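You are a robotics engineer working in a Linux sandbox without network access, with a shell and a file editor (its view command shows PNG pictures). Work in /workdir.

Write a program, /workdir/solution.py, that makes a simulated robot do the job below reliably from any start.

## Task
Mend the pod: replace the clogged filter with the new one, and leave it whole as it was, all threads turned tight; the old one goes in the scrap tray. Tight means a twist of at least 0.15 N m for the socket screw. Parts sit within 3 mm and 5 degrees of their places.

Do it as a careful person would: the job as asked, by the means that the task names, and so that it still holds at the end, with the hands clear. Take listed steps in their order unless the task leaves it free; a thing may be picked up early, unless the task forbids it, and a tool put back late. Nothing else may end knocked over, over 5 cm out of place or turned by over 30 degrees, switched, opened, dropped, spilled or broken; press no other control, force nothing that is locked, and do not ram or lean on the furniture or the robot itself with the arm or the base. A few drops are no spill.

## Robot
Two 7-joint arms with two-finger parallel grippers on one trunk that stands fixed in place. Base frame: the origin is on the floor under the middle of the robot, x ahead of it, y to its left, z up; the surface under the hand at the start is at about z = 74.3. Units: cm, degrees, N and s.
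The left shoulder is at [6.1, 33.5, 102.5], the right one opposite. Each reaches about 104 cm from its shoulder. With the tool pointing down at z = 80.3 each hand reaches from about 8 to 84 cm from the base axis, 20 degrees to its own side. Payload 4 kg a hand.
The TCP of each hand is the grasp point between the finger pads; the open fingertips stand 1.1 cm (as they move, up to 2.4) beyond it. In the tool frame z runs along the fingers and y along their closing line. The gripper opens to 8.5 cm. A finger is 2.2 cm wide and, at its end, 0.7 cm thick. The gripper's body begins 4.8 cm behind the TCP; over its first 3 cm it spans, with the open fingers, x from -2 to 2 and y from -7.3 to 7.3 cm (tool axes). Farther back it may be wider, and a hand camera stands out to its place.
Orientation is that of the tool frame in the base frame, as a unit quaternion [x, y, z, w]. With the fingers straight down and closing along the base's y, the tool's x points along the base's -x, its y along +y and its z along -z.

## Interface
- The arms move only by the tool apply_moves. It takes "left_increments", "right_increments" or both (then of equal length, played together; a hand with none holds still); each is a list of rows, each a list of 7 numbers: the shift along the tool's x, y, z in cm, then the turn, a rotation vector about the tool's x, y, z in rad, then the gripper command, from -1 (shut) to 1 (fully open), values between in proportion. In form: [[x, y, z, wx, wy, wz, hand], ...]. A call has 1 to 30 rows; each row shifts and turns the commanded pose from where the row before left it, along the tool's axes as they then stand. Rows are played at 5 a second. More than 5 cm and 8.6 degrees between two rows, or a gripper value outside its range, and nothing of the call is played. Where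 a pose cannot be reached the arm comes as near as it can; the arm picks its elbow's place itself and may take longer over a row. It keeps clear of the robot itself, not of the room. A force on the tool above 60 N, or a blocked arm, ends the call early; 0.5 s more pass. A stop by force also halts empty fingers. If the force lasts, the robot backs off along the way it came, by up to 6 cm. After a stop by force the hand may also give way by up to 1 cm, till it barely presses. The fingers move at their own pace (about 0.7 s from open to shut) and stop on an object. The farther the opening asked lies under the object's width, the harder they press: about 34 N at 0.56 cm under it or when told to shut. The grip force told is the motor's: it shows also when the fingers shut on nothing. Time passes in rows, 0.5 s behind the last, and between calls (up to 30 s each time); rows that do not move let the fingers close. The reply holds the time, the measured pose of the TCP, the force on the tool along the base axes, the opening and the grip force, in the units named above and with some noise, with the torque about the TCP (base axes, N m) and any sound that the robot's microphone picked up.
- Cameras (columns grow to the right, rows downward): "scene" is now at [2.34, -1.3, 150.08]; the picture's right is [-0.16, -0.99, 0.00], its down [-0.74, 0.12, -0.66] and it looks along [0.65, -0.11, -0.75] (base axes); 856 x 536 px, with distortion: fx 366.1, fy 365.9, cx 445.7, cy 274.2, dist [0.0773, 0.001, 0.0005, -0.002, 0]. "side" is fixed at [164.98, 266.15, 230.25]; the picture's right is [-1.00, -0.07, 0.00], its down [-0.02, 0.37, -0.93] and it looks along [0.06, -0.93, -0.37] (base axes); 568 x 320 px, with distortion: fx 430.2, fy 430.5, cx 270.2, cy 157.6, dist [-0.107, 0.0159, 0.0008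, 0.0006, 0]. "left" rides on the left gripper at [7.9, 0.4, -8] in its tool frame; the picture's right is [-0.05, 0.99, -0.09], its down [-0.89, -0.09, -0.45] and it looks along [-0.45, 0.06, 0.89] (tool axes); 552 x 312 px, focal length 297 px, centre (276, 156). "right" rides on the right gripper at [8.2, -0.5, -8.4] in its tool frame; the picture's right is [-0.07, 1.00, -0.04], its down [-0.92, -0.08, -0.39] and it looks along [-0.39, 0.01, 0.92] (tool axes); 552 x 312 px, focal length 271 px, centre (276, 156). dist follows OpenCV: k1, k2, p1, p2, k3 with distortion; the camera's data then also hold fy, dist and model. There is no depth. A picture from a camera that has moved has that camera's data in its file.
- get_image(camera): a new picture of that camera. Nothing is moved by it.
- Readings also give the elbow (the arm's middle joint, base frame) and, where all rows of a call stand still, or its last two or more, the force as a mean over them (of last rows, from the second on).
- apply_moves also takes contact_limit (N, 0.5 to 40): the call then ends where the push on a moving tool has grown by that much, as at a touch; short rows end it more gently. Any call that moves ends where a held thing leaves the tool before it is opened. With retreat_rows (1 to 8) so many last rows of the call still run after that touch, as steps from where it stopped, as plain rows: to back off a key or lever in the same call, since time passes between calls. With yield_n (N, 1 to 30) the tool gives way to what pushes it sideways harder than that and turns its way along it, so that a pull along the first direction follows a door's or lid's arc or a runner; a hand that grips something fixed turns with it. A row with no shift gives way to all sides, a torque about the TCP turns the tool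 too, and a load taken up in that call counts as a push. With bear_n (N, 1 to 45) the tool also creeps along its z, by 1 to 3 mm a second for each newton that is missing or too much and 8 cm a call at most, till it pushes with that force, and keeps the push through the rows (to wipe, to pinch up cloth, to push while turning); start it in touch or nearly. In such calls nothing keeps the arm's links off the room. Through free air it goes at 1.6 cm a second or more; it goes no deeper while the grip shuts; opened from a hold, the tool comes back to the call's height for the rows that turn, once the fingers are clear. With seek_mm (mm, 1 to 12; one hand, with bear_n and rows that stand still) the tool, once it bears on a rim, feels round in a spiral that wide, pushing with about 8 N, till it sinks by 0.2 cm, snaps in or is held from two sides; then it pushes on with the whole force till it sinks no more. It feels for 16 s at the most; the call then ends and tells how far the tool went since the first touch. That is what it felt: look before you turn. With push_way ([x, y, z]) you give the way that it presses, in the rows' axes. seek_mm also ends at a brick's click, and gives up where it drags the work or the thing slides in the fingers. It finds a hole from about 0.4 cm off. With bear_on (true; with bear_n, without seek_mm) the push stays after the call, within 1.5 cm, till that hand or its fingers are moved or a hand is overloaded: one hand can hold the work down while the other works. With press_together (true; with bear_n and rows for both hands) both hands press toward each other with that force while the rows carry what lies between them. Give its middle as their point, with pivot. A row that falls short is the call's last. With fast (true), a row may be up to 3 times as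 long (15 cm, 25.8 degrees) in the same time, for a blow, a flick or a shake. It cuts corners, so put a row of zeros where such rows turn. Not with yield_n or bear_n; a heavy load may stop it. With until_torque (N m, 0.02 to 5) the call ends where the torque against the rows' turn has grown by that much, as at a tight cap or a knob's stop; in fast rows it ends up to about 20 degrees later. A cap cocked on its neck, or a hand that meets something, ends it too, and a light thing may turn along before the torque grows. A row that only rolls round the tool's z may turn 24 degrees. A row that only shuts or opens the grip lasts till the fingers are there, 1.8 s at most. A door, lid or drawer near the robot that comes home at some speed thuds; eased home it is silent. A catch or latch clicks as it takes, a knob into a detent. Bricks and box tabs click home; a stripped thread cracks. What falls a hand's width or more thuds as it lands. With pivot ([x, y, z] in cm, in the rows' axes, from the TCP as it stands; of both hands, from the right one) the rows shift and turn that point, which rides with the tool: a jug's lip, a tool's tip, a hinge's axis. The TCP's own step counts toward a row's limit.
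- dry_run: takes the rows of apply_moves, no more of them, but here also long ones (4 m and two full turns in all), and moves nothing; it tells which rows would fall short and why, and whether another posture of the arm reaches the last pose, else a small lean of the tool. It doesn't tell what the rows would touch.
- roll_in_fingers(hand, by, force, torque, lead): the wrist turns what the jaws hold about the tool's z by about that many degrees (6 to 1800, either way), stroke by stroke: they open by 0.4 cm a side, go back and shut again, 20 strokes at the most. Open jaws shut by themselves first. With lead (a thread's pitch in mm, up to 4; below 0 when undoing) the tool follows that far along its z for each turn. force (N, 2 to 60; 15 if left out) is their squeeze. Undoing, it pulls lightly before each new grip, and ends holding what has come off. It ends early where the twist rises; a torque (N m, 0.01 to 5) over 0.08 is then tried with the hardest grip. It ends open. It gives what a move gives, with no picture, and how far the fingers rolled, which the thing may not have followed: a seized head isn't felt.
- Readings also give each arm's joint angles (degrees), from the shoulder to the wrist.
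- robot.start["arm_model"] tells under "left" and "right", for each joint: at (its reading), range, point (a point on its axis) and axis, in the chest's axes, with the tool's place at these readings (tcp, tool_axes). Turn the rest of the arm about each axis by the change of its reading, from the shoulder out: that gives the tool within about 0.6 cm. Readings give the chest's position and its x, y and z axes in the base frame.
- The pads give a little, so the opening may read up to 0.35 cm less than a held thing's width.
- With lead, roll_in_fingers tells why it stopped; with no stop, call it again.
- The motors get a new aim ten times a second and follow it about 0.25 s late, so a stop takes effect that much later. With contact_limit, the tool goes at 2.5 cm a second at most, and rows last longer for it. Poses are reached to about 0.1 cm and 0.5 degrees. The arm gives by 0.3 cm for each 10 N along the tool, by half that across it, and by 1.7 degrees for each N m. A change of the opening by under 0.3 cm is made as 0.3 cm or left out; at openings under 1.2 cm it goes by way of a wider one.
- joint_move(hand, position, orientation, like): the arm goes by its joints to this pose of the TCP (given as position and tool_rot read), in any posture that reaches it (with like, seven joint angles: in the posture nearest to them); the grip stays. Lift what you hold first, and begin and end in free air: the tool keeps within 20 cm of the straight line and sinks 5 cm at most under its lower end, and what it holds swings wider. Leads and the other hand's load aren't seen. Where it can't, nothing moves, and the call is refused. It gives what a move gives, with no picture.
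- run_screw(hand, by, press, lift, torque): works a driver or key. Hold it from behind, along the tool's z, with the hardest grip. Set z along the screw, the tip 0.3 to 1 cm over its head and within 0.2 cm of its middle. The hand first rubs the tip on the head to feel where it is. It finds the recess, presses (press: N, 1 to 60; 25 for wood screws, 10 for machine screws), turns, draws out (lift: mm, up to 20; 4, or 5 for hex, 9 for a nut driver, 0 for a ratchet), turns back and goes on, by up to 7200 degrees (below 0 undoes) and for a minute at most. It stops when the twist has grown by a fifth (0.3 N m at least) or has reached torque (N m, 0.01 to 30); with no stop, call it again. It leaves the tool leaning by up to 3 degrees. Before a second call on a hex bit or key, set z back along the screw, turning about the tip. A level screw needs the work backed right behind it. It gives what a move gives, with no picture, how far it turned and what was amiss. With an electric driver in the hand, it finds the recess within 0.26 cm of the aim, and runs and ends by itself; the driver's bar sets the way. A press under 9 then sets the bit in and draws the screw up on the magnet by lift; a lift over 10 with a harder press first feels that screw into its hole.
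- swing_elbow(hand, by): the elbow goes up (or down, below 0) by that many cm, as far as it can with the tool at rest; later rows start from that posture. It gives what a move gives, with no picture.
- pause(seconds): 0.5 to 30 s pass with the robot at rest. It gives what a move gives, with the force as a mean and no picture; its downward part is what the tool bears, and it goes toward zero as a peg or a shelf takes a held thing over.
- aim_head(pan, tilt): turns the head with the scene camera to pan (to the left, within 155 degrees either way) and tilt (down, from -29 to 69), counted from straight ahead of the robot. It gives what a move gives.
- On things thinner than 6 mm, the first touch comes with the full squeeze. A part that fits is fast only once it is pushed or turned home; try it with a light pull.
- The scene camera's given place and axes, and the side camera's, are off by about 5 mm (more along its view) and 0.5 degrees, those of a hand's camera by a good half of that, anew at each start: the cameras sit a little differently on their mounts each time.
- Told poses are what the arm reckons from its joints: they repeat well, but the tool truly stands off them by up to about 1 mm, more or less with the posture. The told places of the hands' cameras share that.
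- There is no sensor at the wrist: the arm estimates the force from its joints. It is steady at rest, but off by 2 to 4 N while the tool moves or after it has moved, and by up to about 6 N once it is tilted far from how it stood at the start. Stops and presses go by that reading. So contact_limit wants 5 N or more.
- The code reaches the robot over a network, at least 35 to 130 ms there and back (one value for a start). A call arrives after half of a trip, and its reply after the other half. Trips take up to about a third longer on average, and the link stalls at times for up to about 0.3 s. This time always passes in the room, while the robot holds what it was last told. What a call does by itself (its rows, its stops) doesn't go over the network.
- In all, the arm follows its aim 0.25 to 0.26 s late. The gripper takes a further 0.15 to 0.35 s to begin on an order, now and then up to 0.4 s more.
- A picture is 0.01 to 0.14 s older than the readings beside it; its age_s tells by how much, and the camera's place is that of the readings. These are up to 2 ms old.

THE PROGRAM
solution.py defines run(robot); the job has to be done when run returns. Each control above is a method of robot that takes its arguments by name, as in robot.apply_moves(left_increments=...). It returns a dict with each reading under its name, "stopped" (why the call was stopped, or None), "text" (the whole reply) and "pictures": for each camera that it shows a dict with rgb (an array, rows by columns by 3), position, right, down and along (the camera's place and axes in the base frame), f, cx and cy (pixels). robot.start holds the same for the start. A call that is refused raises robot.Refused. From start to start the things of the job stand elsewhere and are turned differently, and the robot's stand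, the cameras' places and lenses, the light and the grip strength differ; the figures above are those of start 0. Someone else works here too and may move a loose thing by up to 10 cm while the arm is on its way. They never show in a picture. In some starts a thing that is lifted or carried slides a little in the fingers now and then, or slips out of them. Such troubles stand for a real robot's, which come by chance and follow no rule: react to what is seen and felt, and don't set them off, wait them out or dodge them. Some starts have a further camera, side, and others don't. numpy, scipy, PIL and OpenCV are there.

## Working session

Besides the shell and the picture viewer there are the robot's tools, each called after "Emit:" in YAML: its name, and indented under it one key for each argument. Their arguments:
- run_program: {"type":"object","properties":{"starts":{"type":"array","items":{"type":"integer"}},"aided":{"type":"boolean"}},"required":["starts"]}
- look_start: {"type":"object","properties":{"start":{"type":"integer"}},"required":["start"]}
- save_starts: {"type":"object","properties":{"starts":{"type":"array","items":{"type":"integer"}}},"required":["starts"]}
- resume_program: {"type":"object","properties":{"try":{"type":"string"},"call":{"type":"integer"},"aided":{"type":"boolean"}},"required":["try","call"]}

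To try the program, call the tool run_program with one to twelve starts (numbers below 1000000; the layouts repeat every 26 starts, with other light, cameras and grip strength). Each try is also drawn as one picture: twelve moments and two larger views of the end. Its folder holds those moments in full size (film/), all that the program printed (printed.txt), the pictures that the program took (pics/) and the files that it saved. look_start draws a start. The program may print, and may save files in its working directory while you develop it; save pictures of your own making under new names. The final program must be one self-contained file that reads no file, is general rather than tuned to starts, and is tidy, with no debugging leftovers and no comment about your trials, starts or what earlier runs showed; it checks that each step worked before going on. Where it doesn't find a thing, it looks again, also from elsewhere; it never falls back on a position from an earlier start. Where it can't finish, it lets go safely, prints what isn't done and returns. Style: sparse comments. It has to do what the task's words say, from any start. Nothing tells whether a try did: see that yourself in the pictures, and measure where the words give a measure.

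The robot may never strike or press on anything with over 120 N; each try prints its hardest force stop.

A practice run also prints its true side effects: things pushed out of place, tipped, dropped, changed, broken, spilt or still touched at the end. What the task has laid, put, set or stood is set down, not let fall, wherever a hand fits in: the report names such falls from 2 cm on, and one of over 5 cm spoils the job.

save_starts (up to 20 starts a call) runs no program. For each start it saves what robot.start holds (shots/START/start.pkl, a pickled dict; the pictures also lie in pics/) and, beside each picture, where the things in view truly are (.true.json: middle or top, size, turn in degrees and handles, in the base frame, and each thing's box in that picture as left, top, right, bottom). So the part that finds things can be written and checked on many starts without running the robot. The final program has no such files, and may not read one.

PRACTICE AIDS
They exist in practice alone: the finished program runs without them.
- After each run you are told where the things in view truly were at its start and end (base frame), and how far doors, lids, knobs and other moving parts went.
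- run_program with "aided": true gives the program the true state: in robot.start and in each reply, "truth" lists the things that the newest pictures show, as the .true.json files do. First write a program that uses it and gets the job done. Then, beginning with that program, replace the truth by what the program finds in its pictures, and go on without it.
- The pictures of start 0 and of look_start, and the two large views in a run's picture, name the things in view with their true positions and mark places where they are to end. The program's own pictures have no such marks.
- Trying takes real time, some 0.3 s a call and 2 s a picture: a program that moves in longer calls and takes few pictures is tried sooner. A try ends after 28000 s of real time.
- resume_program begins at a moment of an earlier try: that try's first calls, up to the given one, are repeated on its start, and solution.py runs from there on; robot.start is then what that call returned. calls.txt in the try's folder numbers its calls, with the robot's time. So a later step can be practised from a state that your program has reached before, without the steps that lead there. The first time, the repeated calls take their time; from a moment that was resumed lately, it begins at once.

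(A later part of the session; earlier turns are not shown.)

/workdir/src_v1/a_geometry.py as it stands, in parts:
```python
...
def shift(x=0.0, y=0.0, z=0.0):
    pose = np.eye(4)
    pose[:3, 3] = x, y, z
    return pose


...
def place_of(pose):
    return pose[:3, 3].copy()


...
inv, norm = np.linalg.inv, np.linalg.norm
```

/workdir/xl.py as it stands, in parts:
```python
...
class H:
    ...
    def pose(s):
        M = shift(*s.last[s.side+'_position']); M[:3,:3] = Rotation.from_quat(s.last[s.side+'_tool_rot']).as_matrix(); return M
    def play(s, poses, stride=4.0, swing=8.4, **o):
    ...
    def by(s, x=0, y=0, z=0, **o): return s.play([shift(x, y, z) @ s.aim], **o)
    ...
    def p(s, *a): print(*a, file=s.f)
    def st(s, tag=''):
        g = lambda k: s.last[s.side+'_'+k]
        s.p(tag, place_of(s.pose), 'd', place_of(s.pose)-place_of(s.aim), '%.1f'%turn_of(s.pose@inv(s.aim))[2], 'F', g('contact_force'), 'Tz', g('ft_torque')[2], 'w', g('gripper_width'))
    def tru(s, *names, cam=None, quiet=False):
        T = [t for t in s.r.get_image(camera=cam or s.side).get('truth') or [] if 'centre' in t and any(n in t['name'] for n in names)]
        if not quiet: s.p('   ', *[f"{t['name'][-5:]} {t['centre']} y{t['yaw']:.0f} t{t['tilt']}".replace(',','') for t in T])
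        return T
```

```bash
cd /workdir && cat src/g_job.py src/z_dev.py xl.py xb.sh build.py
```

```text
from f_handling import *
# ---------------------------------------------------------------- the screws

PLAY = 4  # of the key in a socket, to either side
TIGHT = 0.5  # N m: well over the 0.15 asked for, so that the twist stands clear of the reading's noise
CLEAR = -1.2


class Screw:
    """A screw in the plate and how the held key drives it. Depths are those of the key's tip under the head's top."""

    def __init__(self, handler, side):
        self.handler, self.side = handler, side
        self.rise, self.offset = 0.0, np.zeros(3)
        self.free = self.tight = False
        self.start = self.end = self.flats = None

    @property
    def top(self):
        return carry(self.handler.bench.pod.pose, (0, self.side * SCREW_Y, PLATE_SEAT + SCREW_TOP + self.rise))

    @property
    def depth(self):
        return self.top[2] - self.handler.bench.key.pose[2, 3]

    def key_at(self, depth, yaw, aside=0.0):
        return upright(self.top + self.offset + aside - depth * Z, yaw) @ inv(self.handler.arm.hold)

    def arc(self, depth, start, end, aside=0.0, step=8.35):
        return [self.key_at(depth, yaw, aside) for yaw in np.linspace(start, end, int(abs(end - start) / step) + 2)[1:]]

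    def sweep(self, arm, hold):
        """Cost and ends of the best range of the key's yaw, a multiple of 60, in which the arm can work here."""
        strains = [arm.strain(upright(self.top + 0.6 * Z, yaw) @ inv(hold)) for yaw in range(0, 360, 10)] * 2
        return min((max(strains[k:k + span // 10 + 1]) + 600 / span, 10 * k, 10 * k + span)
                   for span in (240, 180, 120, 60) for k in range(36))

    def feel(self, depth, aside):
        """How far above this depth the key's tip meets something."""
        arm, above = self.handler.arm, self.key_at(-0.7, self.start, aside)
        for push in (0.35, 0.7, 1.05):
            arm.play([above, self.key_at(depth + push, self.start, aside)], stride=0.5)
            error = depth - self.depth
            if error + push > 0.2:
                arm.move([above])
                return error
        raise Mishap("the key does not meet the pod")

    def approach(self, way):
        """Brings the key over the screw and feels how far its head stands above the plate."""
        handler, arm = self.handler, self.handler.arm
        front = -handler.bench.pod.pose[:3, 0]
        for _ in range(6):
            cost, *ends = self.sweep(arm, arm.hold)
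            if cost == np.inf:
                raise Mishap("the key cannot be turned as it is held")
            self.start, self.end = ends[::way]
            handler.travel(self.key_at(-2, self.start, 1.6 * front))
            if not handler.check_hold():
                arm.hold = arm.hold @ shift(z=-self.feel(SCREW_TOP + self.rise - FLANGE, 1.6 * front))
                rise = self.rise + self.feel(0, 0.42 * front)
                note("approach", self.start, self.end, self.rise, rise, truth=(arm.held, arm.pose @ arm.hold))  #DEV
                if -0.15 < rise < THREAD + 0.2:
                    self.rise = rise
                    return
        raise Mishap("a screw's head is not felt where it should be")

    def seat(self, way):
        """Pecks at the head, turning a little, until the key drops into the socket. Returns the key's yaw.

        While the socket's flats are not known, each peck turns by a sixth in the direction that loosens.
        """
        arm = self.handler.arm
        for k, aside in enumerate(chain(sunflower(0 if self.flats is None else 8), sunflower(48))):
            if k % 8 == 2:
                self.approach(way)
            if self.flats is not None and k < 8:
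                middle = self.start + wrap(self.flats - self.start - 20 * way, 60) + 20 * way
                first, last = middle - 8 * way, middle + 8 * way
            else:
                first, last = sorted((self.start - 3 * way, self.start + 63 * way))
            self.swing(self.key_at(CLEAR, first, aside))
            arm.play([self.key_at(-0.3, first, aside), self.key_at(SOCKET + 0.05, first, aside),
                      *self.arc(SOCKET + 0.05, first, last, aside)], stride=0.5 if k == 0 else 1, until_torque=1.0)
            note("peck", k, last - first, self.depth, aside[:2], (place_of(arm.pose) - place_of(arm.aim))[:2])  #DEV
            if self.depth > 0.6 * SOCKET:
                self.offset = self.offset + aside
                return last
            self.draw_out(last - PLAY * np.sign(last - first))
        raise Mishap("the key does not go into the socket")

    def swing(self, pose):
        """Turns the lifted key about its shaft to that pose, by the way that the wrist allows."""
        arm = self.handler.arm
        angle = arm.attitude(pose)[2] - arm.attitude(arm.aim)[2]
        angle += wrap(yaw_of(pose @ arm.hold) - yaw_of(arm.aim @ arm.hold) - angle)
        tip = place_of(pose @ arm.hold)
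        arm.move([turn_about(tip, Z * back) @ pose for back in np.linspace(-angle, 0, int(abs(angle) / 15) + 2)[1:]],
                 swing=16, stride=8, fast=True)

    def draw_out(self, yaw):
        for twist in (0, 5, -5, 10, -10):
            self.handler.arm.play([self.key_at(self.depth, yaw + twist), self.key_at(CLEAR, yaw + twist)], stride=0.7)
            if self.depth < CLEAR + 0.4:
                return
        raise Mishap("the key jams in the socket")

    def advance(self, angle):
        self.rise = np.clip(self.rise + angle / 360 * LEAD, min(self.rise, 0), max(self.rise, THREAD))

    def undo(self):
        """Turns the screw out of its thread, and on until its head rises no more. It stays in its hole in the plate."""
        self.tight = False
        self.approach(1)
        for _ in range(3):
            angle = 360 * (max(THREAD - self.rise, 0) / LEAD + 0.75)
            while angle > 0:
                yaw = self.seat(1)
                if not self.handler.arm.play(self.arc(SOCKET + 0.05, yaw, self.end + PLAY)):
                    raise Mishap("the key could not be turned")
                note("stroke", self.depth, self.rise, self.handler.arm.read("contact_force"), self.handler.arm.read("ft_torque"))  #DEV
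                self.draw_out(self.end)
                self.advance(self.end - yaw)
                self.flats, angle = self.end, angle - (self.end - yaw)
            self.approach(-1)
            if self.rise > THREAD - 0.12:
                self.free, self.flats = True, None
                return
        raise Mishap("a screw does not come out")

    def wind(self, yaw):
        """One stroke that tightens, in small steps. Returns whether the screw held against the key."""
        arm = self.handler.arm
        idle = [arm.read("ft_torque")[2]]
        for step in np.array_split(np.arange(self.end - PLAY, yaw, 8)[::-1], (yaw - self.end + 20) // 16):
            arm.play([self.key_at(SOCKET + 0.2, angle) for angle in step])
            loaded = arm.read("ft_torque")[2]
            if loaded - min(np.median(idle), 0.2) > TIGHT:
                arm.play([self.key_at(SOCKET + 0.1, step[-1] + PLAY + 2)])
                note("eased", loaded, arm.read("ft_torque")[2], idle)  #DEV
                if loaded - arm.read("ft_torque")[2] > TIGHT - 0.15:
                    self.draw_out(step[-1] + PLAY + 2)
                    return True
            idle.append(loaded)
        note("wind", self.depth, self.rise, idle)  #DEV
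        self.draw_out(self.end)
        self.advance(self.end - yaw)
        self.flats = self.end
        return False

    def tighten(self):
        """Turns the screw in until it holds against the key, and checks that its head is down on the plate."""
        self.free = False
        self.approach(-1)
        holds = any(self.wind(self.seat(-1)) for _ in range(8 * 360 // (self.start - self.end)))
        self.flats = None
        self.approach(1)
        self.tight = holds and self.rise < 0.15
        if not self.tight:
            self.undo()
            raise Mishap("a screw did not run down tight")


# ---------------------------------------------------------------- the job

class Job:
    def __init__(self, robot):
        self.handler = Handler(robot)
        self.bench = self.handler.bench
        self.screws = [Screw(self.handler, side) for side in (1, -1)]

    def on_pod(self, z):
        return self.bench.pod.pose @ shift(z=z)

    def find_things(self):
        handler, bench = self.handler, self.bench
        for arm in handler.arms:
            arm.unfold()
        if not any(bench.spot(handler.overview(pan), bench.pod) for pan in (8, -20, 35)):
            raise Stuck("the pod is nowhere to be seen")
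        handler.use(handler.nearest_arm(place_of(bench.pod.pose)))
        view = handler.overview(0.7 * bench.pod.pose[1, 3])
        bench.pod.shape = BODY
        for thing, z in ((bench.old, FILTER_SEAT), (bench.valve, VALVE_SEAT), (bench.plate, PLATE_SEAT)):
            thing.pose = self.on_pod(z)
        missing = [thing for thing in (bench.key, bench.rack, bench.tray) if not bench.spot(view, thing)]
        bench.survey(view)
        bench.spot(view, bench.new)
        bench.new.lose()
        for thing in missing + [bench.new]:
            handler.search(thing)

    def find_key_home(self):
        handler, rack, key = self.handler, self.bench.rack, self.bench.key
        for thing in (rack, key):
            if thing.pose is None:
                handler.search(thing)
        handler.use(handler.nearest_arm(place_of(rack.pose)))
        for distance, slack in ((26, 3), (19, 0.5)):
            handler.look(carry(rack.pose, 5 * Z), distance)
            handler.expect(rack, slack)
            key.home = min((rack.pose @ shift(0, y, RACK_FLOOR) for y in RACK_HOLES),
                           key=lambda hole: norm(place_of(hole - key.pose)))
            key.pose = upright(place_of(key.home), yaw_of(key.pose))
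        handler.expect(key, 1)
        key.home = upright(place_of(key.home), yaw_of(key.pose))

    def take_key(self, screws):
        handler, key = self.handler, self.bench.key
        if key.pose is None or tilt_of(key.pose) > 10:
            handler.bring(key, lambda: [key.home])
        cost, arm, grip = min(((handler.strain(arm, key.pose @ grip.pose)
                                + sum(screw.sweep(arm, inv(grip.pose))[0] for screw in screws), arm, grip)
                               for arm, grip in product(handler.arms, KEY_GRIPS)), key=lambda option: option[0])
        if cost == np.inf:
            raise Stuck("no arm reaches both the key and the screws")
        note("key plan", cost, arm.attitude(key.pose @ grip.pose))  #DEV
        handler.take(key, arm, grip)

    def drive(self, screws, action):
        key = self.bench.key
        if screws:
            self.take_key(screws)
            for screw in screws:
                action(screw)
            self.handler.put([key.home])
        elif key.pose is None or tilt_of(key.pose) > 10:
            self.handler.bring(key, lambda: [key.home])

    def undo_screws(self):
        self.drive([screw for screw in self.screws if not screw.free], Screw.undo)

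    def tighten_screws(self):
        self.drive([screw for screw in self.screws if not screw.tight], Screw.tighten)

    def set_aside(self, thing):
        self.handler.bring(thing, lambda: self.bench.free_places(thing, np.eye(4), place_of(self.bench.pod.pose)))

    def scrap(self):
        handler, tray = self.handler, self.bench.tray
        tray.lose()
        handler.search(tray)
        handler.bring(self.bench.old, lambda: [tray.pose @ shift(z=TRAY_FLOOR)])

    def fit_in(self, thing, z):
        self.handler.bring(thing, lambda: [self.on_pod(z)])

    def steps(self):
        bench = self.bench
        return [("find the parts", self.find_things),
                ("find the key's place", self.find_key_home),
                ("undo the screws", self.undo_screws),
                ("take off the suction plate", self.set_aside, bench.plate),
                ("take off the touch valve", self.set_aside, bench.valve),
                ("put the clogged filter in the scrap tray", self.scrap),
                ("fit the new filter", self.fit_in, bench.new, FILTER_SEAT),
                ("fit the touch valve", self.fit_in, bench.valve, VALVE_SEAT),
                ("fit the suction plate", self.fit_in, bench.plate, PLATE_SEAT),
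                ("tighten the screws and put the key back", self.tighten_screws)]


def run(robot):
    robot = dev_start(robot)  #DEV
    job = Job(robot)
    steps = job.steps()
    try:
        while steps:
            note("STEP", steps[0][0], job=job)  #DEV
            job.handler.persist(*steps[0][1:])
            del steps[0]
        print("The pod is mended.")
    except (Stuck, robot.Refused) as reason:
        print(f"Stopped: {reason}. Not done: {'; '.join(step[0] for step in steps)}.")
        with suppress(Stuck, robot.Refused):
            job.handler.recover()
    with suppress(Mishap, robot.Refused):
        job.handler.use(None)
    dev_end(job)  #DEV
import pickle, sys, time, builtins
np.set_printoptions(suppress=True, precision=2, linewidth=200)
D = dict(robot=None, log=None, t=0, n=0, truth=[], shot=0)
def fmt(a):
    if isinstance(a, (float, np.floating)): return f"{a:.2f}"
    if isinstance(a, (list, tuple)): return "[" + " ".join(map(fmt, a)) + "]"
    if isinstance(a, np.ndarray): return fmt(a.tolist())
    return str(a)
class Spy:
    def __init__(s, r): s.r = r; s.start = r.start; s.Refused = r.Refused
    def __getattr__(s, k):
        if k.startswith('__'): raise AttributeError(k)
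        def f(**kw):
            out = getattr(s.r, k)(**kw); D['n'] += 1; D['t'] = out.get('t', D['t'])
            if k == 'get_image':
                D['truth'] = out.get('truth') or []
                builtins.print(D['n'], D['t'], *[f"| {t['name'].split()[-2][:3]}{t['name'].split()[-1][:3]} {fmt(t['centre'])} y{t['yaw']} t{t.get('tilt')}" for t in D['truth'] if 'centre' in t], file=D['tru'])
            return out
        return f
    def __getstate__(s): return {}
def dev_start(robot):
    D['log'] = open('log.txt', 'w', buffering=1); D['trace'] = open('trace.txt', 'w', buffering=1); D['tru'] = open('truth.txt', 'w', buffering=1); D['t0'] = time.process_time()
    return Spy(robot)
def dev_end(job): print('t', D['t'], 'calls', D['n'], 'cpu', round(time.process_time() - D['t0']))
def print(*a):
    builtins.print(*a)
    if D['log']: builtins.print('PRINT', D['n'], *a, file=D['log'])
MID = {'hex key': 5.7, 'suction plate': 1.65, 'touch valve': 1.4, 'clogged filter': 1.5, 'new filter': 1.5, 'socket screw': -1.05, 'scrap tray': 1.5, 'pod': 7.85}
def versus(thing, pose):
    if pose is None or thing.name not in MID: return ''
    c = carry(pose, MID[thing.name] * Z); name = 'suction plate' if thing.name == 'pod' else thing.name
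    T = [t for t in D['truth'] if t['name'].endswith(name) and 'centre' in t]
    if not T: return f' at {fmt(c)} tilt {tilt_of(pose):.1f}'
    t = min(T, key=lambda t: norm(c - t['centre']))
    return f" ERR {fmt(c - t['centre'])} yaw {yaw_of(pose):.1f}/{t['yaw'] + 90} tilt {tilt_of(pose):.1f}/{t['tilt']}"
def note(*a, show=None, truth=None, job=None):
    s = ' '.join(map(fmt, a))
    if show:
        view, thing, pose = show; s += versus(thing, pose)
        if D['log']:
            D['shot'] += 1; s += f" #{D['shot']}"; v = copy(view); v.image = None; v.grains = {}
            v.rgb = cv2.imencode('.png', view.rgb)[1]
            plain = lambda L: [(sh.__dict__, p) for sh, p in L]
            v.screens, v.hands = plain(view.screens), plain(view.hands)
            pickle.dump(dict(view=v.__dict__, name=thing.name, shape=thing.shape.__dict__, pose=pose, was=thing.pose, truth=D['truth'], text=s), open(f"s{D['shot']:03}.pkl", 'wb'))
    if truth: s += versus(*truth)
    builtins.print(D['n'], D['t'], s, file=D['log'] or sys.stdout)
def trace(arm, options):
    r = arm.link.reply
    ex = [x for x in r['text'].split('\n') if not x.startswith(('t:', 'left_', 'right_', 'chest', 'head', 'left joints', 'right joints', 'stops so far'))]
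    builtins.print(D['n'], D['t'], sys._getframe(2).f_code.co_name, sys._getframe(3).f_code.co_name, arm.side[0], fmt(place_of(arm.pose)), 'd', fmt(place_of(arm.pose) - place_of(arm.aim)), fmt(turn_of(arm.pose @ inv(arm.aim))), 'F', arm.read('contact_force'), arm.read('ft_torque')[2], 'w', arm.read('gripper_width'), arm.read('gripper_force'), [round(q) for q in arm.read('joint angles')], ex or '', file=D['trace'])
    if ex: note('reply', sys._getframe(2).f_code.co_name, [x[:150] for x in ex])
np.set_printoptions(suppress=True, precision=2, linewidth=200)
class H:
    def __init__(s, robot, side='left', opening=0.0):
        s.r, s.side, s.opening = robot, side, opening
        s.last = robot.start if side+'_position' in robot.start else robot.pause(seconds=0.5); s.aim = s.pose; s.f=open('x.txt','w',buffering=1)
    @property
    def pose(s):
        M = shift(*s.last[s.side+'_position']); M[:3,:3] = Rotation.from_quat(s.last[s.side+'_tool_rot']).as_matrix(); return M
    def play(s, poses, stride=4.0, swing=8.4, **o):
        rows = []
        for pose in poses:
            change = inv(s.aim) @ pose; way, vector = place_of(change), turn_of(change)
            count = int(max(norm(way) / stride, norm(vector) / swing)) + 1
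            rows += [[*(way / count @ turn(vector * k / count)[:3, :3]), *np.radians(vector / count), 2 * s.opening / 8.5 - 1] for k in range(count)]
            s.aim = pose
        for i in range(0, len(rows), 30):
            s.last = s.r.apply_moves(**{s.side+'_increments': np.round(rows[i:i+30], 7).tolist()}, **o)
            if s.last['stopped']: s.p('STOP', s.last['stopped'][:90]); s.aim = s.pose; return False
        return True
    def by(s, x=0, y=0, z=0, **o): return s.play([shift(x, y, z) @ s.aim], **o)
    def spin(s, point, angle, **o):
        a = s.aim; return s.play([turn_about(point, Z * t) @ a for t in np.linspace(0, angle, int(abs(angle) / 8.35) + 2)[1:]], **o)
    def grip(s, w): s.opening = w; s.play([s.aim, s.aim])
    def p(s, *a): print(*a, file=s.f)
    def st(s, tag=''):
        g = lambda k: s.last[s.side+'_'+k]
        s.p(tag, place_of(s.pose), 'd', place_of(s.pose)-place_of(s.aim), '%.1f'%turn_of(s.pose@inv(s.aim))[2], 'F', g('contact_force'), 'Tz', g('ft_torque')[2], 'w', g('gripper_width'))
    def tru(s, *names, cam=None, quiet=False):
        T = [t for t in s.r.get_image(camera=cam or s.side).get('truth') or [] if 'centre' in t and any(n in t['name'] for n in names)]
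        if not quiet: s.p('   ', *[f"{t['name'][-5:]} {t['centre']} y{t['yaw']:.0f} t{t['tilt']}".replace(',','') for t in T])
        return T
#!/bin/bash
cat /workdir/src/a_geometry.py /workdir/xl.py - > /workdir/solution.py
import glob,re,sys
final='final' in sys.argv
out=''
for f in sorted(glob.glob('/workdir/src/[a-h]_*.py')):
    s=re.sub(r'^from [a-h]_\w+ import \*\n','',open(f).read(),flags=re.M)
    out+=('\n\n' if out else '')+s
if final: out=''.join(l for l in out.splitlines(True) if '#DEV' not in l)
else:
    out+='\n\n'+open('/workdir/src/z_dev.py').read()
    for a in sys.argv[1:]: out+='\n'+open(a).read()
open('/workdir/solution.py','w').write(out)
print(len(out.splitlines()),'lines')
```

```bash
cd /workdir && cat lg.sh tc.sh tu.sh; ls runs | tail -30; ./tc.sh 018 9 530 552; ./tu.sh 018 9 520 560 'sucpla|socscr'; tail -30 solution.py
```

```text
#!/bin/bash
# lg.sh run start from to [exclude-regex] [file]
d=$(ls -d /workdir/runs/$(printf %03d $1)_*start$2 /workdir/runs/$(printf %03d $1)_*start$2_* 2>/dev/null | head -1)
awk -v a=$3 -v b=$4 '{n=($1=="PRINT")?$2:$1} n>=a && n<=b' $d/${6:-log}.txt | grep -Ev "${5:-^$}" | sed -E 's/^([0-9]+) [0-9.]+ /\1 /; s/([^0-9])0\.([0-9])/\1.\2/g; s/-\.00/0/g; s/([ \[])\.00/\10/g; s/, / /g' | cut -c1-${W:-150}
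#!/bin/bash
d=$(ls -d /workdir/runs/$(printf %03d $1)_*start$2 /workdir/runs/$(printf %03d $1)_*start$2_* 2>/dev/null | head -1)
awk -v a=$3 -v b=$4 '$1>=a && $1<=b' $d/trace.txt | cut -d' ' -f1,3,6-23 | sed -E 's/([^0-9])0\.([0-9])/\1.\2/g; s/-\.00/0/g; s/([ \[])\.00/\10/g; s/, / /g'
#!/bin/bash
# tu.sh run start from to regex
d=$(ls -d /workdir/runs/$(printf %03d $1)_*start$2 /workdir/runs/$(printf %03d $1)_*start$2_* 2>/dev/null | head -1)
awk -F'|' -v a=$3 -v b=$4 -v r="$5" '{split($1,h," "); if(h[1]>=a && h[1]<=b){s=""; for(i=2;i<=NF;i++) if($i~r) s=s $i; if(s!="" && s!=p) print h[1], s; p=s}}' $d/truth.txt | sed -E 's/(\.[0-9])0/\1/g; s/\.0 t/ t/g'
012_start1
013_start1
014_start10
015_start1
015_start10
016_start0
016_start11
016_start12
016_start13
016_start14
016_start15
016_start2
016_start3
016_start4
016_start5
016_start7
016_start9
017_start2
017_start4
017_start6
018_start0
018_start10
018_start12
018_start14
018_start2
018_start4
018_start6
018_start9
019_start9
020_start9
        rows = []
        for pose in poses:
            change = inv(s.aim) @ pose; way, vector = place_of(change), turn_of(change)
            count = int(max(norm(way) / stride, norm(vector) / swing)) + 1
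            rows += [[*(way / count @ turn(vector * k / count)[:3, :3]), *np.radians(vector / count), 2 * s.opening / 8.5 - 1] for k in range(count)]
            s.aim = pose
        for i in range(0, len(rows), 30):
            s.last = s.r.apply_moves(**{s.side+'_increments': np.round(rows[i:i+30], 7).tolist()}, **o)
            if s.last['stopped']: s.p('STOP', s.last['stopped'][:90]); s.aim = s.pose; return False
        return True
    def by(s, x=0, y=0, z=0, **o): return s.play([shift(x, y, z) @ s.aim], **o)
    def spin(s, point, angle, **o):
        a = s.aim; return s.play([turn_about(point, Z * t) @ a for t in np.linspace(0, angle, int(abs(angle) / 8.35) + 2)[1:]], **o)
    def grip(s, w): s.opening = w; s.play([s.aim, s.aim])
    def p(s, *a): print(*a, file=s.f)
    def st(s, tag=''):
        g = lambda k: s.last[s.side+'_'+k]
        s.p(tag, place_of(s.pose), 'd', place_of(s.pose)-place_of(s.aim), '%.1f'%turn_of(s.pose@inv(s.aim))[2], 'F', g('contact_force'), 'Tz', g('ft_torque')[2], 'w', g('gripper_width'))
    def tru(s, *names, cam=None, quiet=False):
        T = [t for t in s.r.get_image(camera=cam or s.side).get('truth') or [] if 'centre' in t and any(n in t['name'] for n in names)]
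        if not quiet: s.p('   ', *[f"{t['name'][-5:]} {t['centre']} y{t['yaw']:.0f} t{t['tilt']}".replace(',','') for t in T])
        return T
def run(robot):
    h=H(robot,'right',opening=4.65)
    h.aim=shift(.03,-.01,-.05)@h.aim
    for z in (-.45,-.45,-.2,.2):
        h.by(z=z); h.st(); h.tru('screw','plate',cam='scene')
    h.grip(6.8); h.tru('screw','plate',cam='scene')
    h.by(z=5.5,stride=1.5); h.tru('screw','plate',cam='scene')
    robot.pause(seconds=3); h.tru('screw','plate',cam='scene')./tc.sh: line 2: printf: 018: invalid octal number
./tc.sh: line 2: printf: 018: invalid octal number
awk: fatal: cannot open file `/trace.txt' for reading: No such file or directory
./tu.sh: line 3: printf: 018: invalid octal number
./tu.sh: line 3: printf: 018: invalid octal number
awk: fatal: cannot open file `/truth.txt' for reading: No such file or directory
```

```bash
cd /workdir && ./tc.sh 18 9 530 552; ./tu.sh 18 9 500 560 'sucpla|socscr'; cat runs/020_start9/x.txt; cat runs/019_start9/x.txt;  ./tu.sh 18 9 0 400 'sucpla|socscr' | head -20
```

```text
531 creep [56.99 -3.16 77.74] d [.04 -.06 .03] [0 .08 0] F [-.6 .7 -3.4] -.07 w 5.2 23.7
532 move [68.39 -3.24 87.95] d [.01 .02 .04] [0 -.16 .12] F [.6 1.4 -2.1] .04 w 5.2 23.1
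534 creep [68.36 -3.24 86.62] d [-.02 .02 -.09] [.17 -.01 .12] F [.8 .8 -1.9] .1 w 5.2 23.5
535 lower [68.36 -3.25 86.28] d [-.02 .01 .02] [.01 0 -.37] F [.9 .1 -.8] .28 w 5.2 23.0
536 lower [68.38 -3.24 85.85] d [0 .02 .04] [.01 0 -.37] F [.7 .5 -.5] .18 w 5.2 23.3
537 lower [68.40 -3.24 85.42] d [.02 .02 .06] [.01 0 -.37] F [.4 1.2 -1.1] .06 w 5.2 23.4
538 lower [68.30 -3.22 84.93] d [-.08 .04 .02] [.01 0 -.21] F [.4 .7 -.9] .13 w 5.2 23.1
539 lower [68.37 -3.24 84.45] d [-.01 .02 -.01] [.01 0 -.29] F [.7 .7 -1.4] .27 w 5.2 23.6
540 lower [68.36 -3.22 84.02] d [-.02 .04 .01] [.01 0 -.29] F [.9 1.2 -1.1] .17 w 5.2 23.5
541 lower [68.35 -3.25 83.61] d [-.03 .01 .05] [.01 0 -.29] F [1.1 1.4 -1.8] -.01 w 5.2 24.1
542 lower [68.37 -3.26 83.16] d [-.01 0 .05] [.01 0 -.21] F [.5 .7 -.6] .1 w 5.2 23.5
543 lower [68.40 -3.25 82.73] d [.02 .01 .07] [.01 .16 -.21] F [1.0 -.5 -1.4] .22 w 5.2 23.4
544 lower [68.43 -3.25 82.72] d [.05 .01 .26] [.01 .16 -.37] F [.3 -2.3 4.4] .27 w 5.2 23.6
545 release [68.39 -3.28 82.73] d [.01 -.02 .07] [.01 0 -.21] F [2.2 -.7 1.5] .11 w 5.2 23.3
546 set_fingers [68.35 -3.26 82.70] d [-.03 0 .04] [-.16 .01 -.05] F [.4 .3 -.4] .09 w 6.83 .0
547 move [68.36 -3.24 88.27] d [-.02 .02 .11] [-.16 .01 -.05] F [.2 .6 -.2] -.06 w 6.83 .0
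549 move [36.34 -50.29 111.91] d [-.08 .11 .11] [-.16 -.19 -.02] F [.3 1.2 -.6] .01 w 8.53 .1
550 move [70.26 26.72 90.63] d [.07 -.10 0] [-.01 .14 .07] F [1.0 .0 1.7] .15 w 3.81 .1
552 move [70.23 26.80 89.68] d [.05 -.01 .05] [-.10 .04 .09] F [-.6 .9 .0] .08 w 3.81 .1
502  sucpla [57.0 -3.1 75.5] y-94 t0  socscr [57.4 3.3 74.9] y-11 t0  socscr [56.4 -9.3 74.9] y129 t0 
530  sucpla [56.9 -3.1 75.6] y-94 t0  socscr [57.4 3.3 74.9] y-11 t0  socscr [56.4 -9.3 74.9] y129 t0 
533  sucpla [68.4 -3.3 87.0] y-94 t0  socscr [68.9 3.1 85.9] y-11 t0  socscr [67.9 -9.5 85.9] y129 t0 
548  sucpla [68.4 -3.3 81.7] y-95 t0  socscr [69.4 2.7 81.3] y19 t57  socscr [66.5 -19.5 74.5] y-85 t89 
 [68.38 -3.26 83.15] d [-0.02 -0.02  0.04] 0.1 F [0.5, 0.7, -0.6] Tz 0.1 w 5.2
    plate [68.4 -3.3 82.2] y-95 t0 screw [69.4 2.7 81.7] y19 t57 screw [67.0 -18.1 74.9] y-143 t40
 [68.4  -3.24 82.74] d [ 0.   -0.    0.08] -0.1 F [0.8, 0.6, -0.7] Tz 0.23 w 5.2
    plate [68.4 -3.2 81.8] y-95 t0 screw [69.4 2.8 81.3] y19 t57 screw [66.5 -19.5 74.5] y-85 t89
 [68.42 -3.24 82.73] d [ 0.02 -0.    0.27] -0.1 F [1.1, 1.1, 1.8] Tz 0.24 w 5.2
    plate [68.4 -3.3 81.8] y-95 t0 screw [69.4 2.8 81.3] y19 t57 screw [66.5 -19.5 74.5] y-85 t89
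 [68.39 -3.27 82.74] d [-0.01 -0.03  0.08] 0.1 F [3.2, 0.9, 1.1] Tz 0.12 w 5.2
    plate [68.4 -3.3 81.8] y-95 t0 screw [69.4 2.7 81.3] y19 t57 screw [66.5 -19.5 74.5] y-85 t89
    plate [68.4 -3.3 81.7] y-95 t0 screw [69.4 2.7 81.3] y19 t57 screw [66.5 -19.5 74.5] y-85 t89
    plate [68.4 -3.3 81.7] y-95 t0 screw [69.4 2.7 81.3] y19 t57 screw [66.5 -19.5 74.5] y-85 t89
    plate [68.4 -3.3 81.7] y-95 t0 screw [69.4 2.7 81.3] y19 t57 screw [66.5 -19.5 74.5] y-85 t89
 [ 36.51  50.43 111.85] d [0. 0. 0.] 0.0 F [0.5, 1.3, 0.9] Tz 0.13 w 8.53
    plate [68.3 -3.3 82.6] y-95 t0 screw [68.9 3.1 81.5] y-11 t0 screw [67.8 -9.5 81.5] y128 t0
 [ 36.53  50.43 111.4 ] d [0.02 0.   0.  ] 0.0 F [1.0, 0.7, 1.8] Tz 0.16 w 4.62
    plate [68.3 -3.3 82.6] y-95 t0 screw [68.9 3.1 81.5] y-11 t0 screw [67.8 -9.4 81.5] y128 t0
 [ 36.57  50.44 110.93] d [ 0.06  0.01 -0.02] 0.0 F [1.5, 0.4, 3.0] Tz 0.2 w 4.62
    plate [68.3 -3.3 82.6] y-95 t0 screw [68.9 3.1 81.5] y-11 t0 screw [67.8 -9.4 81.5] y128 t0
 [ 36.53  50.41 110.77] d [ 0.02 -0.02  0.02] 0.0 F [0.8, 0.5, 2.6] Tz 0.18 w 4.62
    plate [68.3 -3.3 82.6] y-95 t0 screw [68.9 3.1 81.5] y-11 t0 screw [67.8 -9.4 81.5] y128 t0
 [ 36.54  50.44 110.96] d [0.03 0.01 0.01] 0.0 F [-0.2, -0.3, 1.1] Tz 0.06 w 4.62
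    plate [68.3 -3.3 82.6] y-95 t0 screw [68.9 3.1 81.5] y-11 t0 screw [67.8 -9.4 81.5] y128 t0
    plate [68.3 -3.3 82.6] y-95 t0 screw [68.9 3.1 81.5] y-11 t0 screw [67.8 -9.4 81.5] y128 t0
    plate [68.3 -3.3 82.6] y-95 t0 screw [68.9 3.1 81.5] y-11 t0 screw [67.8 -9.4 81.5] y128 t0
4  sucpla [68.4 -3.3 81.7] y-95 t0  socscr [68.9 3.0 80.6] y-95 t0  socscr [67.9 -9.6 80.6] y-95 t0
6  sucpla [68.4 -3.3 81.7] y-95 t0  socscr [68.9 3.0 80.6] y-95 t0  socscr [67.9 -9.6 80.6] y-95 t0 
13  sucpla [68.4 -3.3 81.7] y-95 t0  socscr [68.9 3.0 80.6] y-95 t0  socscr [67.9 -9.6 80.6] y-95 t0
15  sucpla [68.4 -3.3 81.7] y-95 t0  socscr [68.9 3.0 80.6] y-95 t0  socscr [67.9 -9.6 80.6] y-95 t0 
73  sucpla [68.4 -3.3 81.7] y-95 t0  socscr [68.9 3.0 80.8] y116 t0  socscr [67.9 -9.6 80.6] y-95 t0 
105  sucpla [68.4 -3.3 81.7] y-95 t0  socscr [68.9 3.0 81.0] y-10 t0  socscr [67.9 -9.6 80.6] y-95 t0 
129  sucpla [68.4 -3.3 81.7] y-95 t0  socscr [69.0 3.0 81.1] y15 t0  socscr [67.9 -9.6 80.6] y-95 t0 
159  sucpla [68.4 -3.3 81.7] y-95 t0  socscr [68.9 3.0 81.1] y-166 t0  socscr [67.9 -9.6 80.6] y-95 t0 
182  sucpla [68.4 -3.3 81.7] y-95 t0  socscr [68.9 3.0 81.1] y119 t0  socscr [67.9 -9.6 80.6] y-95 t0 
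199  sucpla [68.4 -3.3 81.7] y-95 t0  socscr [68.9 3.0 81.1] y-10 t0  socscr [67.9 -9.6 80.6] y-95 t0 
209  sucpla [68.4 -3.3 81.7] y-95 t0  socscr [68.9 3.0 81.1] y-11 t0  socscr [67.9 -9.6 80.6] y-95 t0 
233  sucpla [68.4 -3.3 81.7] y-95 t0  socscr [68.9 3.0 81.1] y-11 t0  socscr [67.9 -9.6 80.7] y74 t0 
317  sucpla [68.4 -3.3 81.7] y-95 t0  socscr [68.9 3.0 81.1] y-11 t0  socscr [67.9 -9.6 81.1] y71 t0 
352  sucpla [68.4 -3.3 81.7] y-95 t0  socscr [68.9 3.0 81.1] y-11 t0  socscr [67.9 -9.6 81.1] y22 t0 
399  sucpla [68.4 -3.3 81.7] y-95 t0  socscr [68.9 3.0 81.1] y-11 t0  socscr [67.9 -9.6 81.1] y131 t0 
```

```bash
cd /workdir && ./xb.sh <<'EOF'

def run(robot):
    h=H(robot,'right',opening=4.65)
    h.aim=shift(.03,-.01,-.05)@h.aim
    for z in [-.2]+[-.05]*9:
        h.by(z=z); h.st(); h.tru('screw','plate',cam='scene')
EOF
```

```text
(no output)
```

Emit:
resume_program:
  try: "018_start9"
  call: 541
  aided: true

```text
start 9: the program ran to its end; ended at 878 s after 20 calls; force stops 0; side effects: pod plate is still touched; picture: runs/021_start9/film.png
truly, at the start (base frame, cm): new filter middle [75.4, 12.7, 75.4], turned 131.0 degrees; suction plate middle [68.4, -3.3, 81.7], turned -95.0 degrees; socket screw middle [68.9, 3.0, 80.6], turned -95.0 degrees; socket screw middle [67.9, -9.6, 80.6], turned -95.0 degrees; scrap tray top [68.3, -26.5, 74.3], turned -69.0 degrees; tee handle hex key middle [70.4, 27.2, 80.2], turned -95.0 degrees; scrap tray middle [68.3, -26.5, 75.3], turned -69.0 degrees
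truly, at the end (base frame, cm): touch valve middle [68.4, -3.4, 82.3], turned -94.0 degrees; suction plate middle [68.4, -3.3, 81.9], turned -95.0 degrees; socket screw middle [68.9, 3.0, 81.1], turned -11.0 degrees; socket screw middle [67.9, -9.6, 81.1], turned 129.0 degrees; clogged filter middle [68.4, -26.4, 75.8], turned -68.0 degrees; scrap tray top [68.3, -26.5, 74.3], turned -69.0 degrees; scrap tray middle [68.3, -26.5, 75.3], turned -69.0 degrees; vacuum pod leaflet middle [93.9, -17.9, 87.8], turned -94.0 degrees; tee handle hex key middle [70.5, 27.0, 80.2], turned -95.0 degrees
```

```bash
cd /workdir && cat runs/021_start9/x.txt
```

```text
 [68.33 -3.26 83.38] d [-0.07 -0.02  0.02] 0.1 F [-0.1, 1.1, -1.0] Tz 0.09 w 5.2
    plate [68.3 -3.3 82.4] y-95 t0 screw [68.9 3.0 81.3] y-11 t0 screw [67.7 -9.4 81.3] y129 t0
 [68.35 -3.25 83.36] d [-0.05 -0.01  0.05] 0.1 F [0.2, 1.3, -0.7] Tz 0.14 w 5.2
    plate [68.4 -3.3 82.4] y-95 t0 screw [69.0 3.0 81.3] y-11 t0 screw [67.7 -9.4 81.3] y129 t0
 [68.36 -3.25 83.32] d [-0.04 -0.01  0.06] 0.1 F [0.3, 1.1, -0.2] Tz 0.15 w 5.2
    plate [68.4 -3.3 82.4] y-95 t0 screw [69.0 3.0 81.3] y-11 t0 screw [67.7 -9.4 81.3] y129 t0
 [68.38 -3.26 83.21] d [-0.02 -0.02 -0.  ] 0.1 F [0.4, 0.4, -2.3] Tz 0.12 w 5.2
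    plate [68.4 -3.3 82.2] y-95 t0 screw [68.9 3.0 81.1] y-11 t0 screw [67.9 -9.6 81.1] y129 t0
 [68.39 -3.24 83.18] d [-0.01 -0.    0.02] -0.0 F [-0.4, 0.4, -1.7] Tz 0.09 w 5.2
    plate [68.4 -3.3 82.2] y-95 t0 screw [68.9 3.0 81.1] y-11 t0 screw [67.9 -9.6 81.1] y129 t0
 [68.39 -3.25 83.15] d [-0.01 -0.01  0.04] -0.0 F [-0.4, 0.3, -1.7] Tz 0.09 w 5.2
    plate [68.4 -3.3 82.2] y-95 t0 screw [68.9 3.0 81.1] y-11 t0 screw [67.9 -9.6 81.1] y129 t0
 [68.39 -3.25 83.1 ] d [-0.01 -0.01  0.04] -0.0 F [-0.1, 0.4, -1.2] Tz 0.07 w 5.2
    plate [68.4 -3.3 82.1] y-95 t0 screw [68.9 3.0 81.1] y-11 t0 screw [67.9 -9.6 81.1] y129 t0
 [68.39 -3.25 83.07] d [-0.01 -0.01  0.06] -0.0 F [-0.1, 0.4, -1.4] Tz 0.07 w 5.2
    plate [68.4 -3.3 82.1] y-95 t0 screw [68.9 3.0 81.1] y-11 t0 screw [67.9 -9.6 81.1] y129 t0
 [68.39 -3.23 82.99] d [-0.01  0.01  0.03] -0.0 F [-0.1, 0.5, -1.2] Tz 0.13 w 5.2
    plate [68.4 -3.3 82.0] y-95 t0 screw [68.9 3.0 81.1] y-11 t0 screw [67.9 -9.6 81.1] y129 t0
 [68.4  -3.27 82.92] d [ 0.   -0.03  0.01] -0.0 F [0.0, 0.4, -1.1] Tz 0.09 w 5.2
    plate [68.4 -3.3 81.9] y-95 t0 screw [68.9 3.0 81.1] y-11 t0 screw [67.9 -9.6 81.1] y129 t0
```

```bash
cd /workdir && ./xb.sh <<'EOF'

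def run(robot):
    h=H(robot,'right',opening=4.65)
    h.aim=shift(.03,-.01,-.05)@h.aim
    top=h.aim
    for stride in (.05,.1,.2,.45):
      for dx,dy in ((0,0),(-.1,.1),(.1,-.1),(-.15,-.15)):
        h.play([shift(dx,dy,0)@top])
        h.play([shift(dx,dy,-.7)@top],stride=stride); h.st(f'{stride} {dx} {dy}'); T=h.tru('screw',cam='scene')
        if max(t['tilt'] for t in T)>20: return
        h.play([shift(dx,dy,0.1)@top],stride=.2); h.st('  up'); h.tru('screw',cam='scene')
EOF
```

```text
(no output)
```

Emit:
resume_program:
  try: "018_start9"
  call: 541
  aided: true

```text
start 9: the program ran to its end; ended at 943 s after 80 calls; force stops 0; side effects: pod plate is still touched; picture: runs/022_start9/film.png
truly, at the start (base frame, cm): new filter middle [75.4, 12.7, 75.4], turned 131.0 degrees; suction plate middle [68.4, -3.3, 81.7], turned -95.0 degrees; socket screw middle [68.9, 3.0, 80.6], turned -95.0 degrees; socket screw middle [67.9, -9.6, 80.6], turned -95.0 degrees; scrap tray top [68.3, -26.5, 74.3], turned -69.0 degrees; tee handle hex key middle [70.4, 27.2, 80.2], turned -95.0 degrees; scrap tray middle [68.3, -26.5, 75.3], turned -69.0 degrees
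truly, at the end (base frame, cm): touch valve middle [68.4, -3.4, 82.3], turned -94.0 degrees; suction plate middle [68.4, -3.4, 82.3], turned -95.0 degrees; socket screw middle [68.5, 3.6, 81.5], turned 49.0 degrees; socket screw middle [67.9, -9.5, 81.1], turned 153.0 degrees; clogged filter middle [68.4, -26.4, 75.8], turned -68.0 degrees; scrap tray top [68.3, -26.5, 74.3], turned -69.0 degrees; scrap tray middle [68.3, -26.5, 75.3], turned -69.0 degrees; vacuum pod leaflet middle [93.9, -17.9, 87.8], turned -94.0 degrees; tee handle hex key middle [70.5, 27.0, 80.2], turned -95.0 degrees
```

```bash
cd /workdir && cat runs/022_start9/x.txt | sed 's/screw//g; s/ Tz.*//; s/  */ /g' | paste - - 
```

```text
0.05 0 0 [68.37 -3.25 83. ] d [-0.03 -0.01 0.14] -0.0 F [0.2, 0.2, 1.5]	 [68.5 3.6 81.2] y8 t1 [67.9 -9.6 81.1] y124 t0
 up [68.4 -3.29 83.45] d [ 0. -0.05 -0.21] 0.2 F [0.3, -0.6, -6.5]	 [68.5 3.6 81.7] y11 t2 [67.9 -9.6 81.1] y124 t0
0.05 -0.1 0.1 [68.29 -3.12 83.52] d [-0.01 0.02 0.66] 0.0 F [-1.1, -1.3, 7.7]	 [68.5 3.8 81.5] y18 t2 [67.9 -9.5 81.4] y128 t1
 up [68.21 -3.13 83.57] d [-0.09 0.01 -0.09] 0.1 F [-0.3, 0.4, -3.0]	 [68.3 3.8 81.6] y-5 t1 [67.8 -9.5 81.5] y129 t1
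0.05 0.1 -0.1 [68.45 -3.31 82.95] d [-0.05 0.03 0.09] 0.1 F [-0.2, 1.1, 3.6]	 [68.6 3.5 81.2] y8 t0 [67.9 -9.6 81.1] y142 t0
 up [68.49 -3.35 83.49] d [-0.01 -0.01 -0.17] 0.1 F [0.3, 0.5, -3.7]	 [68.6 3.5 81.7] y15 t1 [67.9 -9.6 81.2] y142 t2
0.05 -0.15 -0.15 [68.38 -3.3 82.96] d [0.13 0.09 0.1 ] 0.2 F [3.5, 3.1, 3.6]	 [68.5 3.5 81.2] y16 t1 [67.9 -9.5 81.1] y142 t0
 up [68.35 -3.34 83.14] d [ 0.1 0.05 -0.52] 0.1 F [7.6, 4.0, -4.8]	 [68.5 3.5 81.4] y18 t2 [67.9 -9.5 81.1] y142 t0
0.1 0 0 [68.4 -3.24 82.96] d [ 0. -0. 0.1] 0.1 F [0.1, 1.5, 2.9]	 [68.5 3.6 81.2] y8 t1 [67.9 -9.5 81.1] y142 t0
 up [68.38 -3.26 83.42] d [-0.02 -0.02 -0.24] 0.1 F [1.5, -0.3, -2.4]	 [68.5 3.6 81.7] y18 t2 [67.9 -9.5 81.2] y143 t2
0.1 -0.1 0.1 [68.38 -3.23 82.92] d [ 0.08 -0.09 0.06] 0.2 F [1.2, -2.7, 5.2]	 [68.5 3.5 81.2] y18 t2 [67.9 -9.5 81.1] y144 t0
 up [68.37 -3.25 83.07] d [ 0.07 -0.11 -0.59] 0.2 F [4.0, -0.8, -4.0]	 [68.5 3.6 81.4] y9 t3 [67.9 -9.5 81.1] y144 t0
0.1 0.1 -0.1 [68.45 -3.33 83. ] d [-0.05 0.01 0.14] 0.2 F [-2.5, 2.4, 2.9]	 [68.6 3.5 81.3] y10 t2 [67.9 -9.5 81.1] y144 t0
 up [68.46 -3.34 83.38] d [-0.04 0. -0.28] 0.0 F [-1.3, 2.4, -4.0]	 [68.6 3.4 81.7] y18 t2 [67.9 -9.5 81.1] y144 t0
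0.1 -0.15 -0.15 [68.36 -3.29 82.93] d [0.11 0.1 0.07] 0.2 F [1.9, 3.3, 3.0]	 [68.5 3.5 81.2] y10 t3 [67.9 -9.5 81.1] y144 t0
 up [68.37 -3.33 83.26] d [ 0.12 0.06 -0.4 ] 0.2 F [4.9, 2.8, -4.4]	 [68.5 3.6 81.5] y8 t2 [67.9 -9.5 81.1] y144 t0
0.2 0 0 [68.43 -3.28 82.91] d [ 0.03 -0.04 0.05] 0.1 F [0.3, 2.4, 2.2]	 [68.6 3.5 81.2] y8 t1 [67.9 -9.5 81.1] y144 t0
 up [68.41 -3.32 83.36] d [ 0.01 -0.08 -0.3 ] 0.1 F [0.1, 1.7, -3.1]	 [68.6 3.3 81.7] y16 t1 [67.9 -9.5 81.2] y145 t2
0.2 -0.1 0.1 [68.38 -3.23 82.9 ] d [ 0.08 -0.09 0.04] 0.2 F [1.2, -2.6, 4.6]	 [68.5 3.5 81.2] y10 t2 [67.9 -9.5 81.1] y148 t0
 up [68.39 -3.24 82.97] d [ 0.09 -0.1 -0.69] 0.2 F [4.1, -1.4, -5.0]	 [68.5 3.6 81.3] y14 t3 [67.9 -9.5 81.1] y148 t0
0.2 0.1 -0.1 [68.47 -3.33 83.06] d [-0.03 0.01 0.2 ] 0.2 F [-4.5, 0.4, 3.2]	 [68.5 3.5 81.4] y44 t3 [67.9 -9.5 81.1] y148 t0
 up [68.47 -3.34 83.33] d [-0.03 0. -0.33] -0.1 F [-2.2, 1.8, -3.8]	 [68.6 3.5 81.7] y44 t3 [67.9 -9.5 81.1] y148 t0
0.2 -0.15 -0.15 [68.36 -3.32 82.88] d [0.11 0.07 0.02] 0.2 F [2.8, 2.0, 3.1]	 [68.5 3.5 81.2] y44 t2 [67.9 -9.5 81.1] y151 t0
 up [68.36 -3.32 83.19] d [ 0.11 0.07 -0.47] 0.4 F [3.7, 3.2, -4.8]	 [68.5 3.5 81.5] y44 t2 [67.9 -9.5 81.1] y151 t0
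0.45 0 0 [68.44 -3.28 82.88] d [ 0.04 -0.04 0.02] 0.2 F [-1.3, 0.3, 3.3]	 [68.6 3.5 81.2] y44 t2 [67.9 -9.5 81.1] y151 t0
 up [68.38 -3.24 83.31] d [-0.02 -0. -0.35] 0.2 F [1.1, 0.3, -2.4]	 [68.5 3.6 81.6] y46 t4 [67.9 -9.5 81.1] y154 t0
0.45 -0.1 0.1 [68.39 -3.25 82.88] d [ 0.09 -0.11 0.02] 0.2 F [2.0, -0.2, 3.4]	 [68.5 3.6 81.2] y46 t3 [67.9 -9.5 81.1] y154 t0
 up [68.38 -3.27 83.1 ] d [ 0.08 -0.13 -0.56] 0.2 F [3.2, -1.2, -4.0]	 [68.5 3.6 81.4] y50 t4 [67.9 -9.5 81.1] y154 t0
0.45 0.1 -0.1 [68.45 -3.29 82.85] d [-0.05 0.05 -0.01] 0.2 F [-3.6, 0.8, 3.4]	 [68.6 3.6 81.2] y54 t2 [67.9 -9.5 81.1] y154 t0
 up [68.45 -3.32 83.28] d [-0.05 0.02 -0.38] 0.0 F [-1.6, 2.7, -4.5]	 [68.6 3.5 81.6] y44 t3 [67.9 -9.5 81.1] y154 t0
0.45 -0.15 -0.15 [68.37 -3.3 82.87] d [0.12 0.09 0.01] 0.2 F [1.3, 3.5, 1.8]	 [68.5 3.6 81.2] y44 t2 [67.9 -9.5 81.1] y153 t0
 up [68.36 -3.33 83.19] d [ 0.11 0.06 -0.47] 0.2 F [3.6, 3.6, -4.9]	 [68.5 3.6 81.5] y54 t2 [67.9 -9.5 81.1] y153 t0
```

```bash
cd /workdir && cat > xt.py <<'EOF'

def trial(h, top, dx, dy, stride, ux=0, uy=0):
    S=lambda: [t['centre']+[round(t['yaw']),t['tilt']] for t in h.tru('screw',cam='scene',quiet=True)]
    h.play([shift(dx,dy,0)@top]); a=S(); p=place_of(h.pose)-place_of(top)
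    h.play([shift(dx,dy,-.7)@top],stride=stride); b=S(); q=place_of(h.pose)-place_of(top)
    h.p(stride,p,a,'->',q,b)
    if len(b)<2 or max(norm(np.array(s[:3])-r) for s,r in zip(b,([68.9,3,81.1],[67.9,-9.6,81.1])))>.35: return False
    h.play([shift(ux,uy,-.7)@top]); 
    for z in (0,.3,.6,1,1.5):
        h.play([shift(ux,uy,z)@top],stride=.2)
        if h.pose[2,3]>top[2,3]-.1: break
    h.p('   up',z,place_of(h.pose)-place_of(top),S())
    return True
EOF
(cat xt.py; cat <<'EOF'
def run(robot):
    h=H(robot,'right',opening=4.65)
    h.aim=shift(.03,-.01,-.05)@h.aim
    top=h.aim
    for a in ((.1,-.12,.05),(0,0,.05),(0,0,.45),(0,0,.2),(0,0,1),(.07,0,.05),(0,.07,.45),(.1,.1,.05),(.1,.1,.45,-.1,-.1),(.1,.1,.05,-.1,-.1),(.1,.1,.45)):
        if not trial(h,top,*a): return
EOF
) | ./xb.sh; cat > xo.sh <<'EOF'
#!/bin/bash
d=$(ls -dt /workdir/runs/*/ | head -1); sed -E 's/,//g; s/  +/ /g; s/\[ /[/g; s/ \]/]/g; s/([^0-9])0\.([0-9])/\1.\2/g' $d/x.txt
EOF
chmod +x xo.sh
```

```text
(no output)
```

Emit:
resume_program:
  try: "018_start9"
  call: 541
  aided: true

```text
start 9: the program ran to its end; ended at 919 s after 60 calls; force stops 0; side effects: pod plate is still touched; picture: runs/023_start9/film.png
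truly, at the start (base frame, cm): new filter middle [75.4, 12.7, 75.4], turned 131.0 degrees; suction plate middle [68.4, -3.3, 81.7], turned -95.0 degrees; socket screw middle [68.9, 3.0, 80.6], turned -95.0 degrees; socket screw middle [67.9, -9.6, 80.6], turned -95.0 degrees; scrap tray top [68.3, -26.5, 74.3], turned -69.0 degrees; tee handle hex key middle [70.4, 27.2, 80.2], turned -95.0 degrees; scrap tray middle [68.3, -26.5, 75.3], turned -69.0 degrees
truly, at the end (base frame, cm): touch valve middle [68.4, -3.3, 82.3], turned -94.0 degrees; suction plate middle [68.5, -3.2, 82.4], turned -95.0 degrees; socket screw middle [69.2, 3.2, 81.3], turned -19.0 degrees; socket screw middle [67.9, -9.5, 81.3], turned 139.0 degrees; clogged filter middle [68.4, -26.4, 75.8], turned -68.0 degrees; scrap tray top [68.3, -26.5, 74.3], turned -69.0 degrees; scrap tray middle [68.3, -26.5, 75.3], turned -69.0 degrees; vacuum pod leaflet middle [93.9, -17.9, 87.8], turned -94.0 degrees; tee handle hex key middle [70.5, 27.0, 80.2], turned -95.0 degrees
```

```bash
cd /workdir && ./xo.sh
```

```text
0.05 [.08 -.16 -.03] [[69.0 3.0 81.5 -11 0] [68.0 -9.6 81.5 128 0]] -> [.03 -.07 -.21] [[69.0 3.0 81.3 -13 0] [67.9 -9.5 81.3 127 0]]
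 up .3 [-.15 .08 .24] [[68.8 3.1 81.7 -13 0] [67.8 -9.4 81.7 127 0]]
0.05 [-.03 -0. .03] [[69.0 3.0 81.5 -13 0] [67.9 -9.5 81.5 127 0]] -> [.01 .01 -.73] [[68.9 3.0 81.1 6 0] [67.9 -9.6 81.1 142 0]]
 up .3 [.01 -.04 .32] [[69.0 3.0 81.8 6 0] [67.9 -9.6 81.8 142 0]]
0.45 [-.04 -.04 .03] [[68.9 3.0 81.5 6 0] [67.8 -9.6 81.5 142 0]] -> [-.02 -.03 -.78] [[68.9 3.0 81.1 6 0] [67.9 -9.6 81.1 144 0]]
 up .3 [-.01 -.02 .31] [[68.9 3.0 81.8 6 0] [67.9 -9.5 81.8 144 0]]
0.2 [-.05 -.03 -.06] [[68.9 3.0 81.5 6 0] [67.9 -9.5 81.4 144 0]] -> [.02 -.02 -.73] [[68.9 3.0 81.1 6 0] [67.9 -9.6 81.1 144 0]]
 up .3 [-.03 -.02 .34] [[68.9 3.0 81.9 6 0] [67.9 -9.5 81.8 144 0]]
1 [-.02 -.02 -.04] [[68.9 3.0 81.5 6 0] [67.9 -9.5 81.4 144 0]] -> [0. -0. -.65] [[68.9 3.0 81.1 6 0] [67.9 -9.6 81.1 143 0]]
 up .3 [-.01 -.02 .34] [[68.9 3.0 81.8 6 0] [67.9 -9.5 81.7 143 0]]
0.05 [-.02 -.01 .01] [[68.9 3.0 81.5 6 0] [67.9 -9.5 81.4 143 0]] -> [.05 -.02 -.76] [[68.9 3.0 81.1 -7 0] [67.9 -9.6 81.1 142 0]]
 up .3 [.03 -.03 .34] [[69.0 3.0 81.8 -7 0] [67.9 -9.5 81.7 142 0]]
0.45 [-.03 .1 -.07] [[69.0 3.1 81.5 -7 0] [67.9 -9.4 81.4 142 0]] -> [-.01 .03 -.61] [[68.9 3.0 81.1 -16 0] [67.9 -9.6 81.1 139 0]]
 up .3 [-.02 -.01 .36] [[68.9 3.0 81.9 -16 0] [67.9 -9.6 81.8 139 0]]
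0.05 [.04 .07 -.06] [[69.0 3.1 81.5 -16 0] [67.9 -9.5 81.4 139 0]] -> [.08 .05 -.2] [[69.2 3.2 81.3 -19 0] [67.9 -9.5 81.3 139 0]]
```

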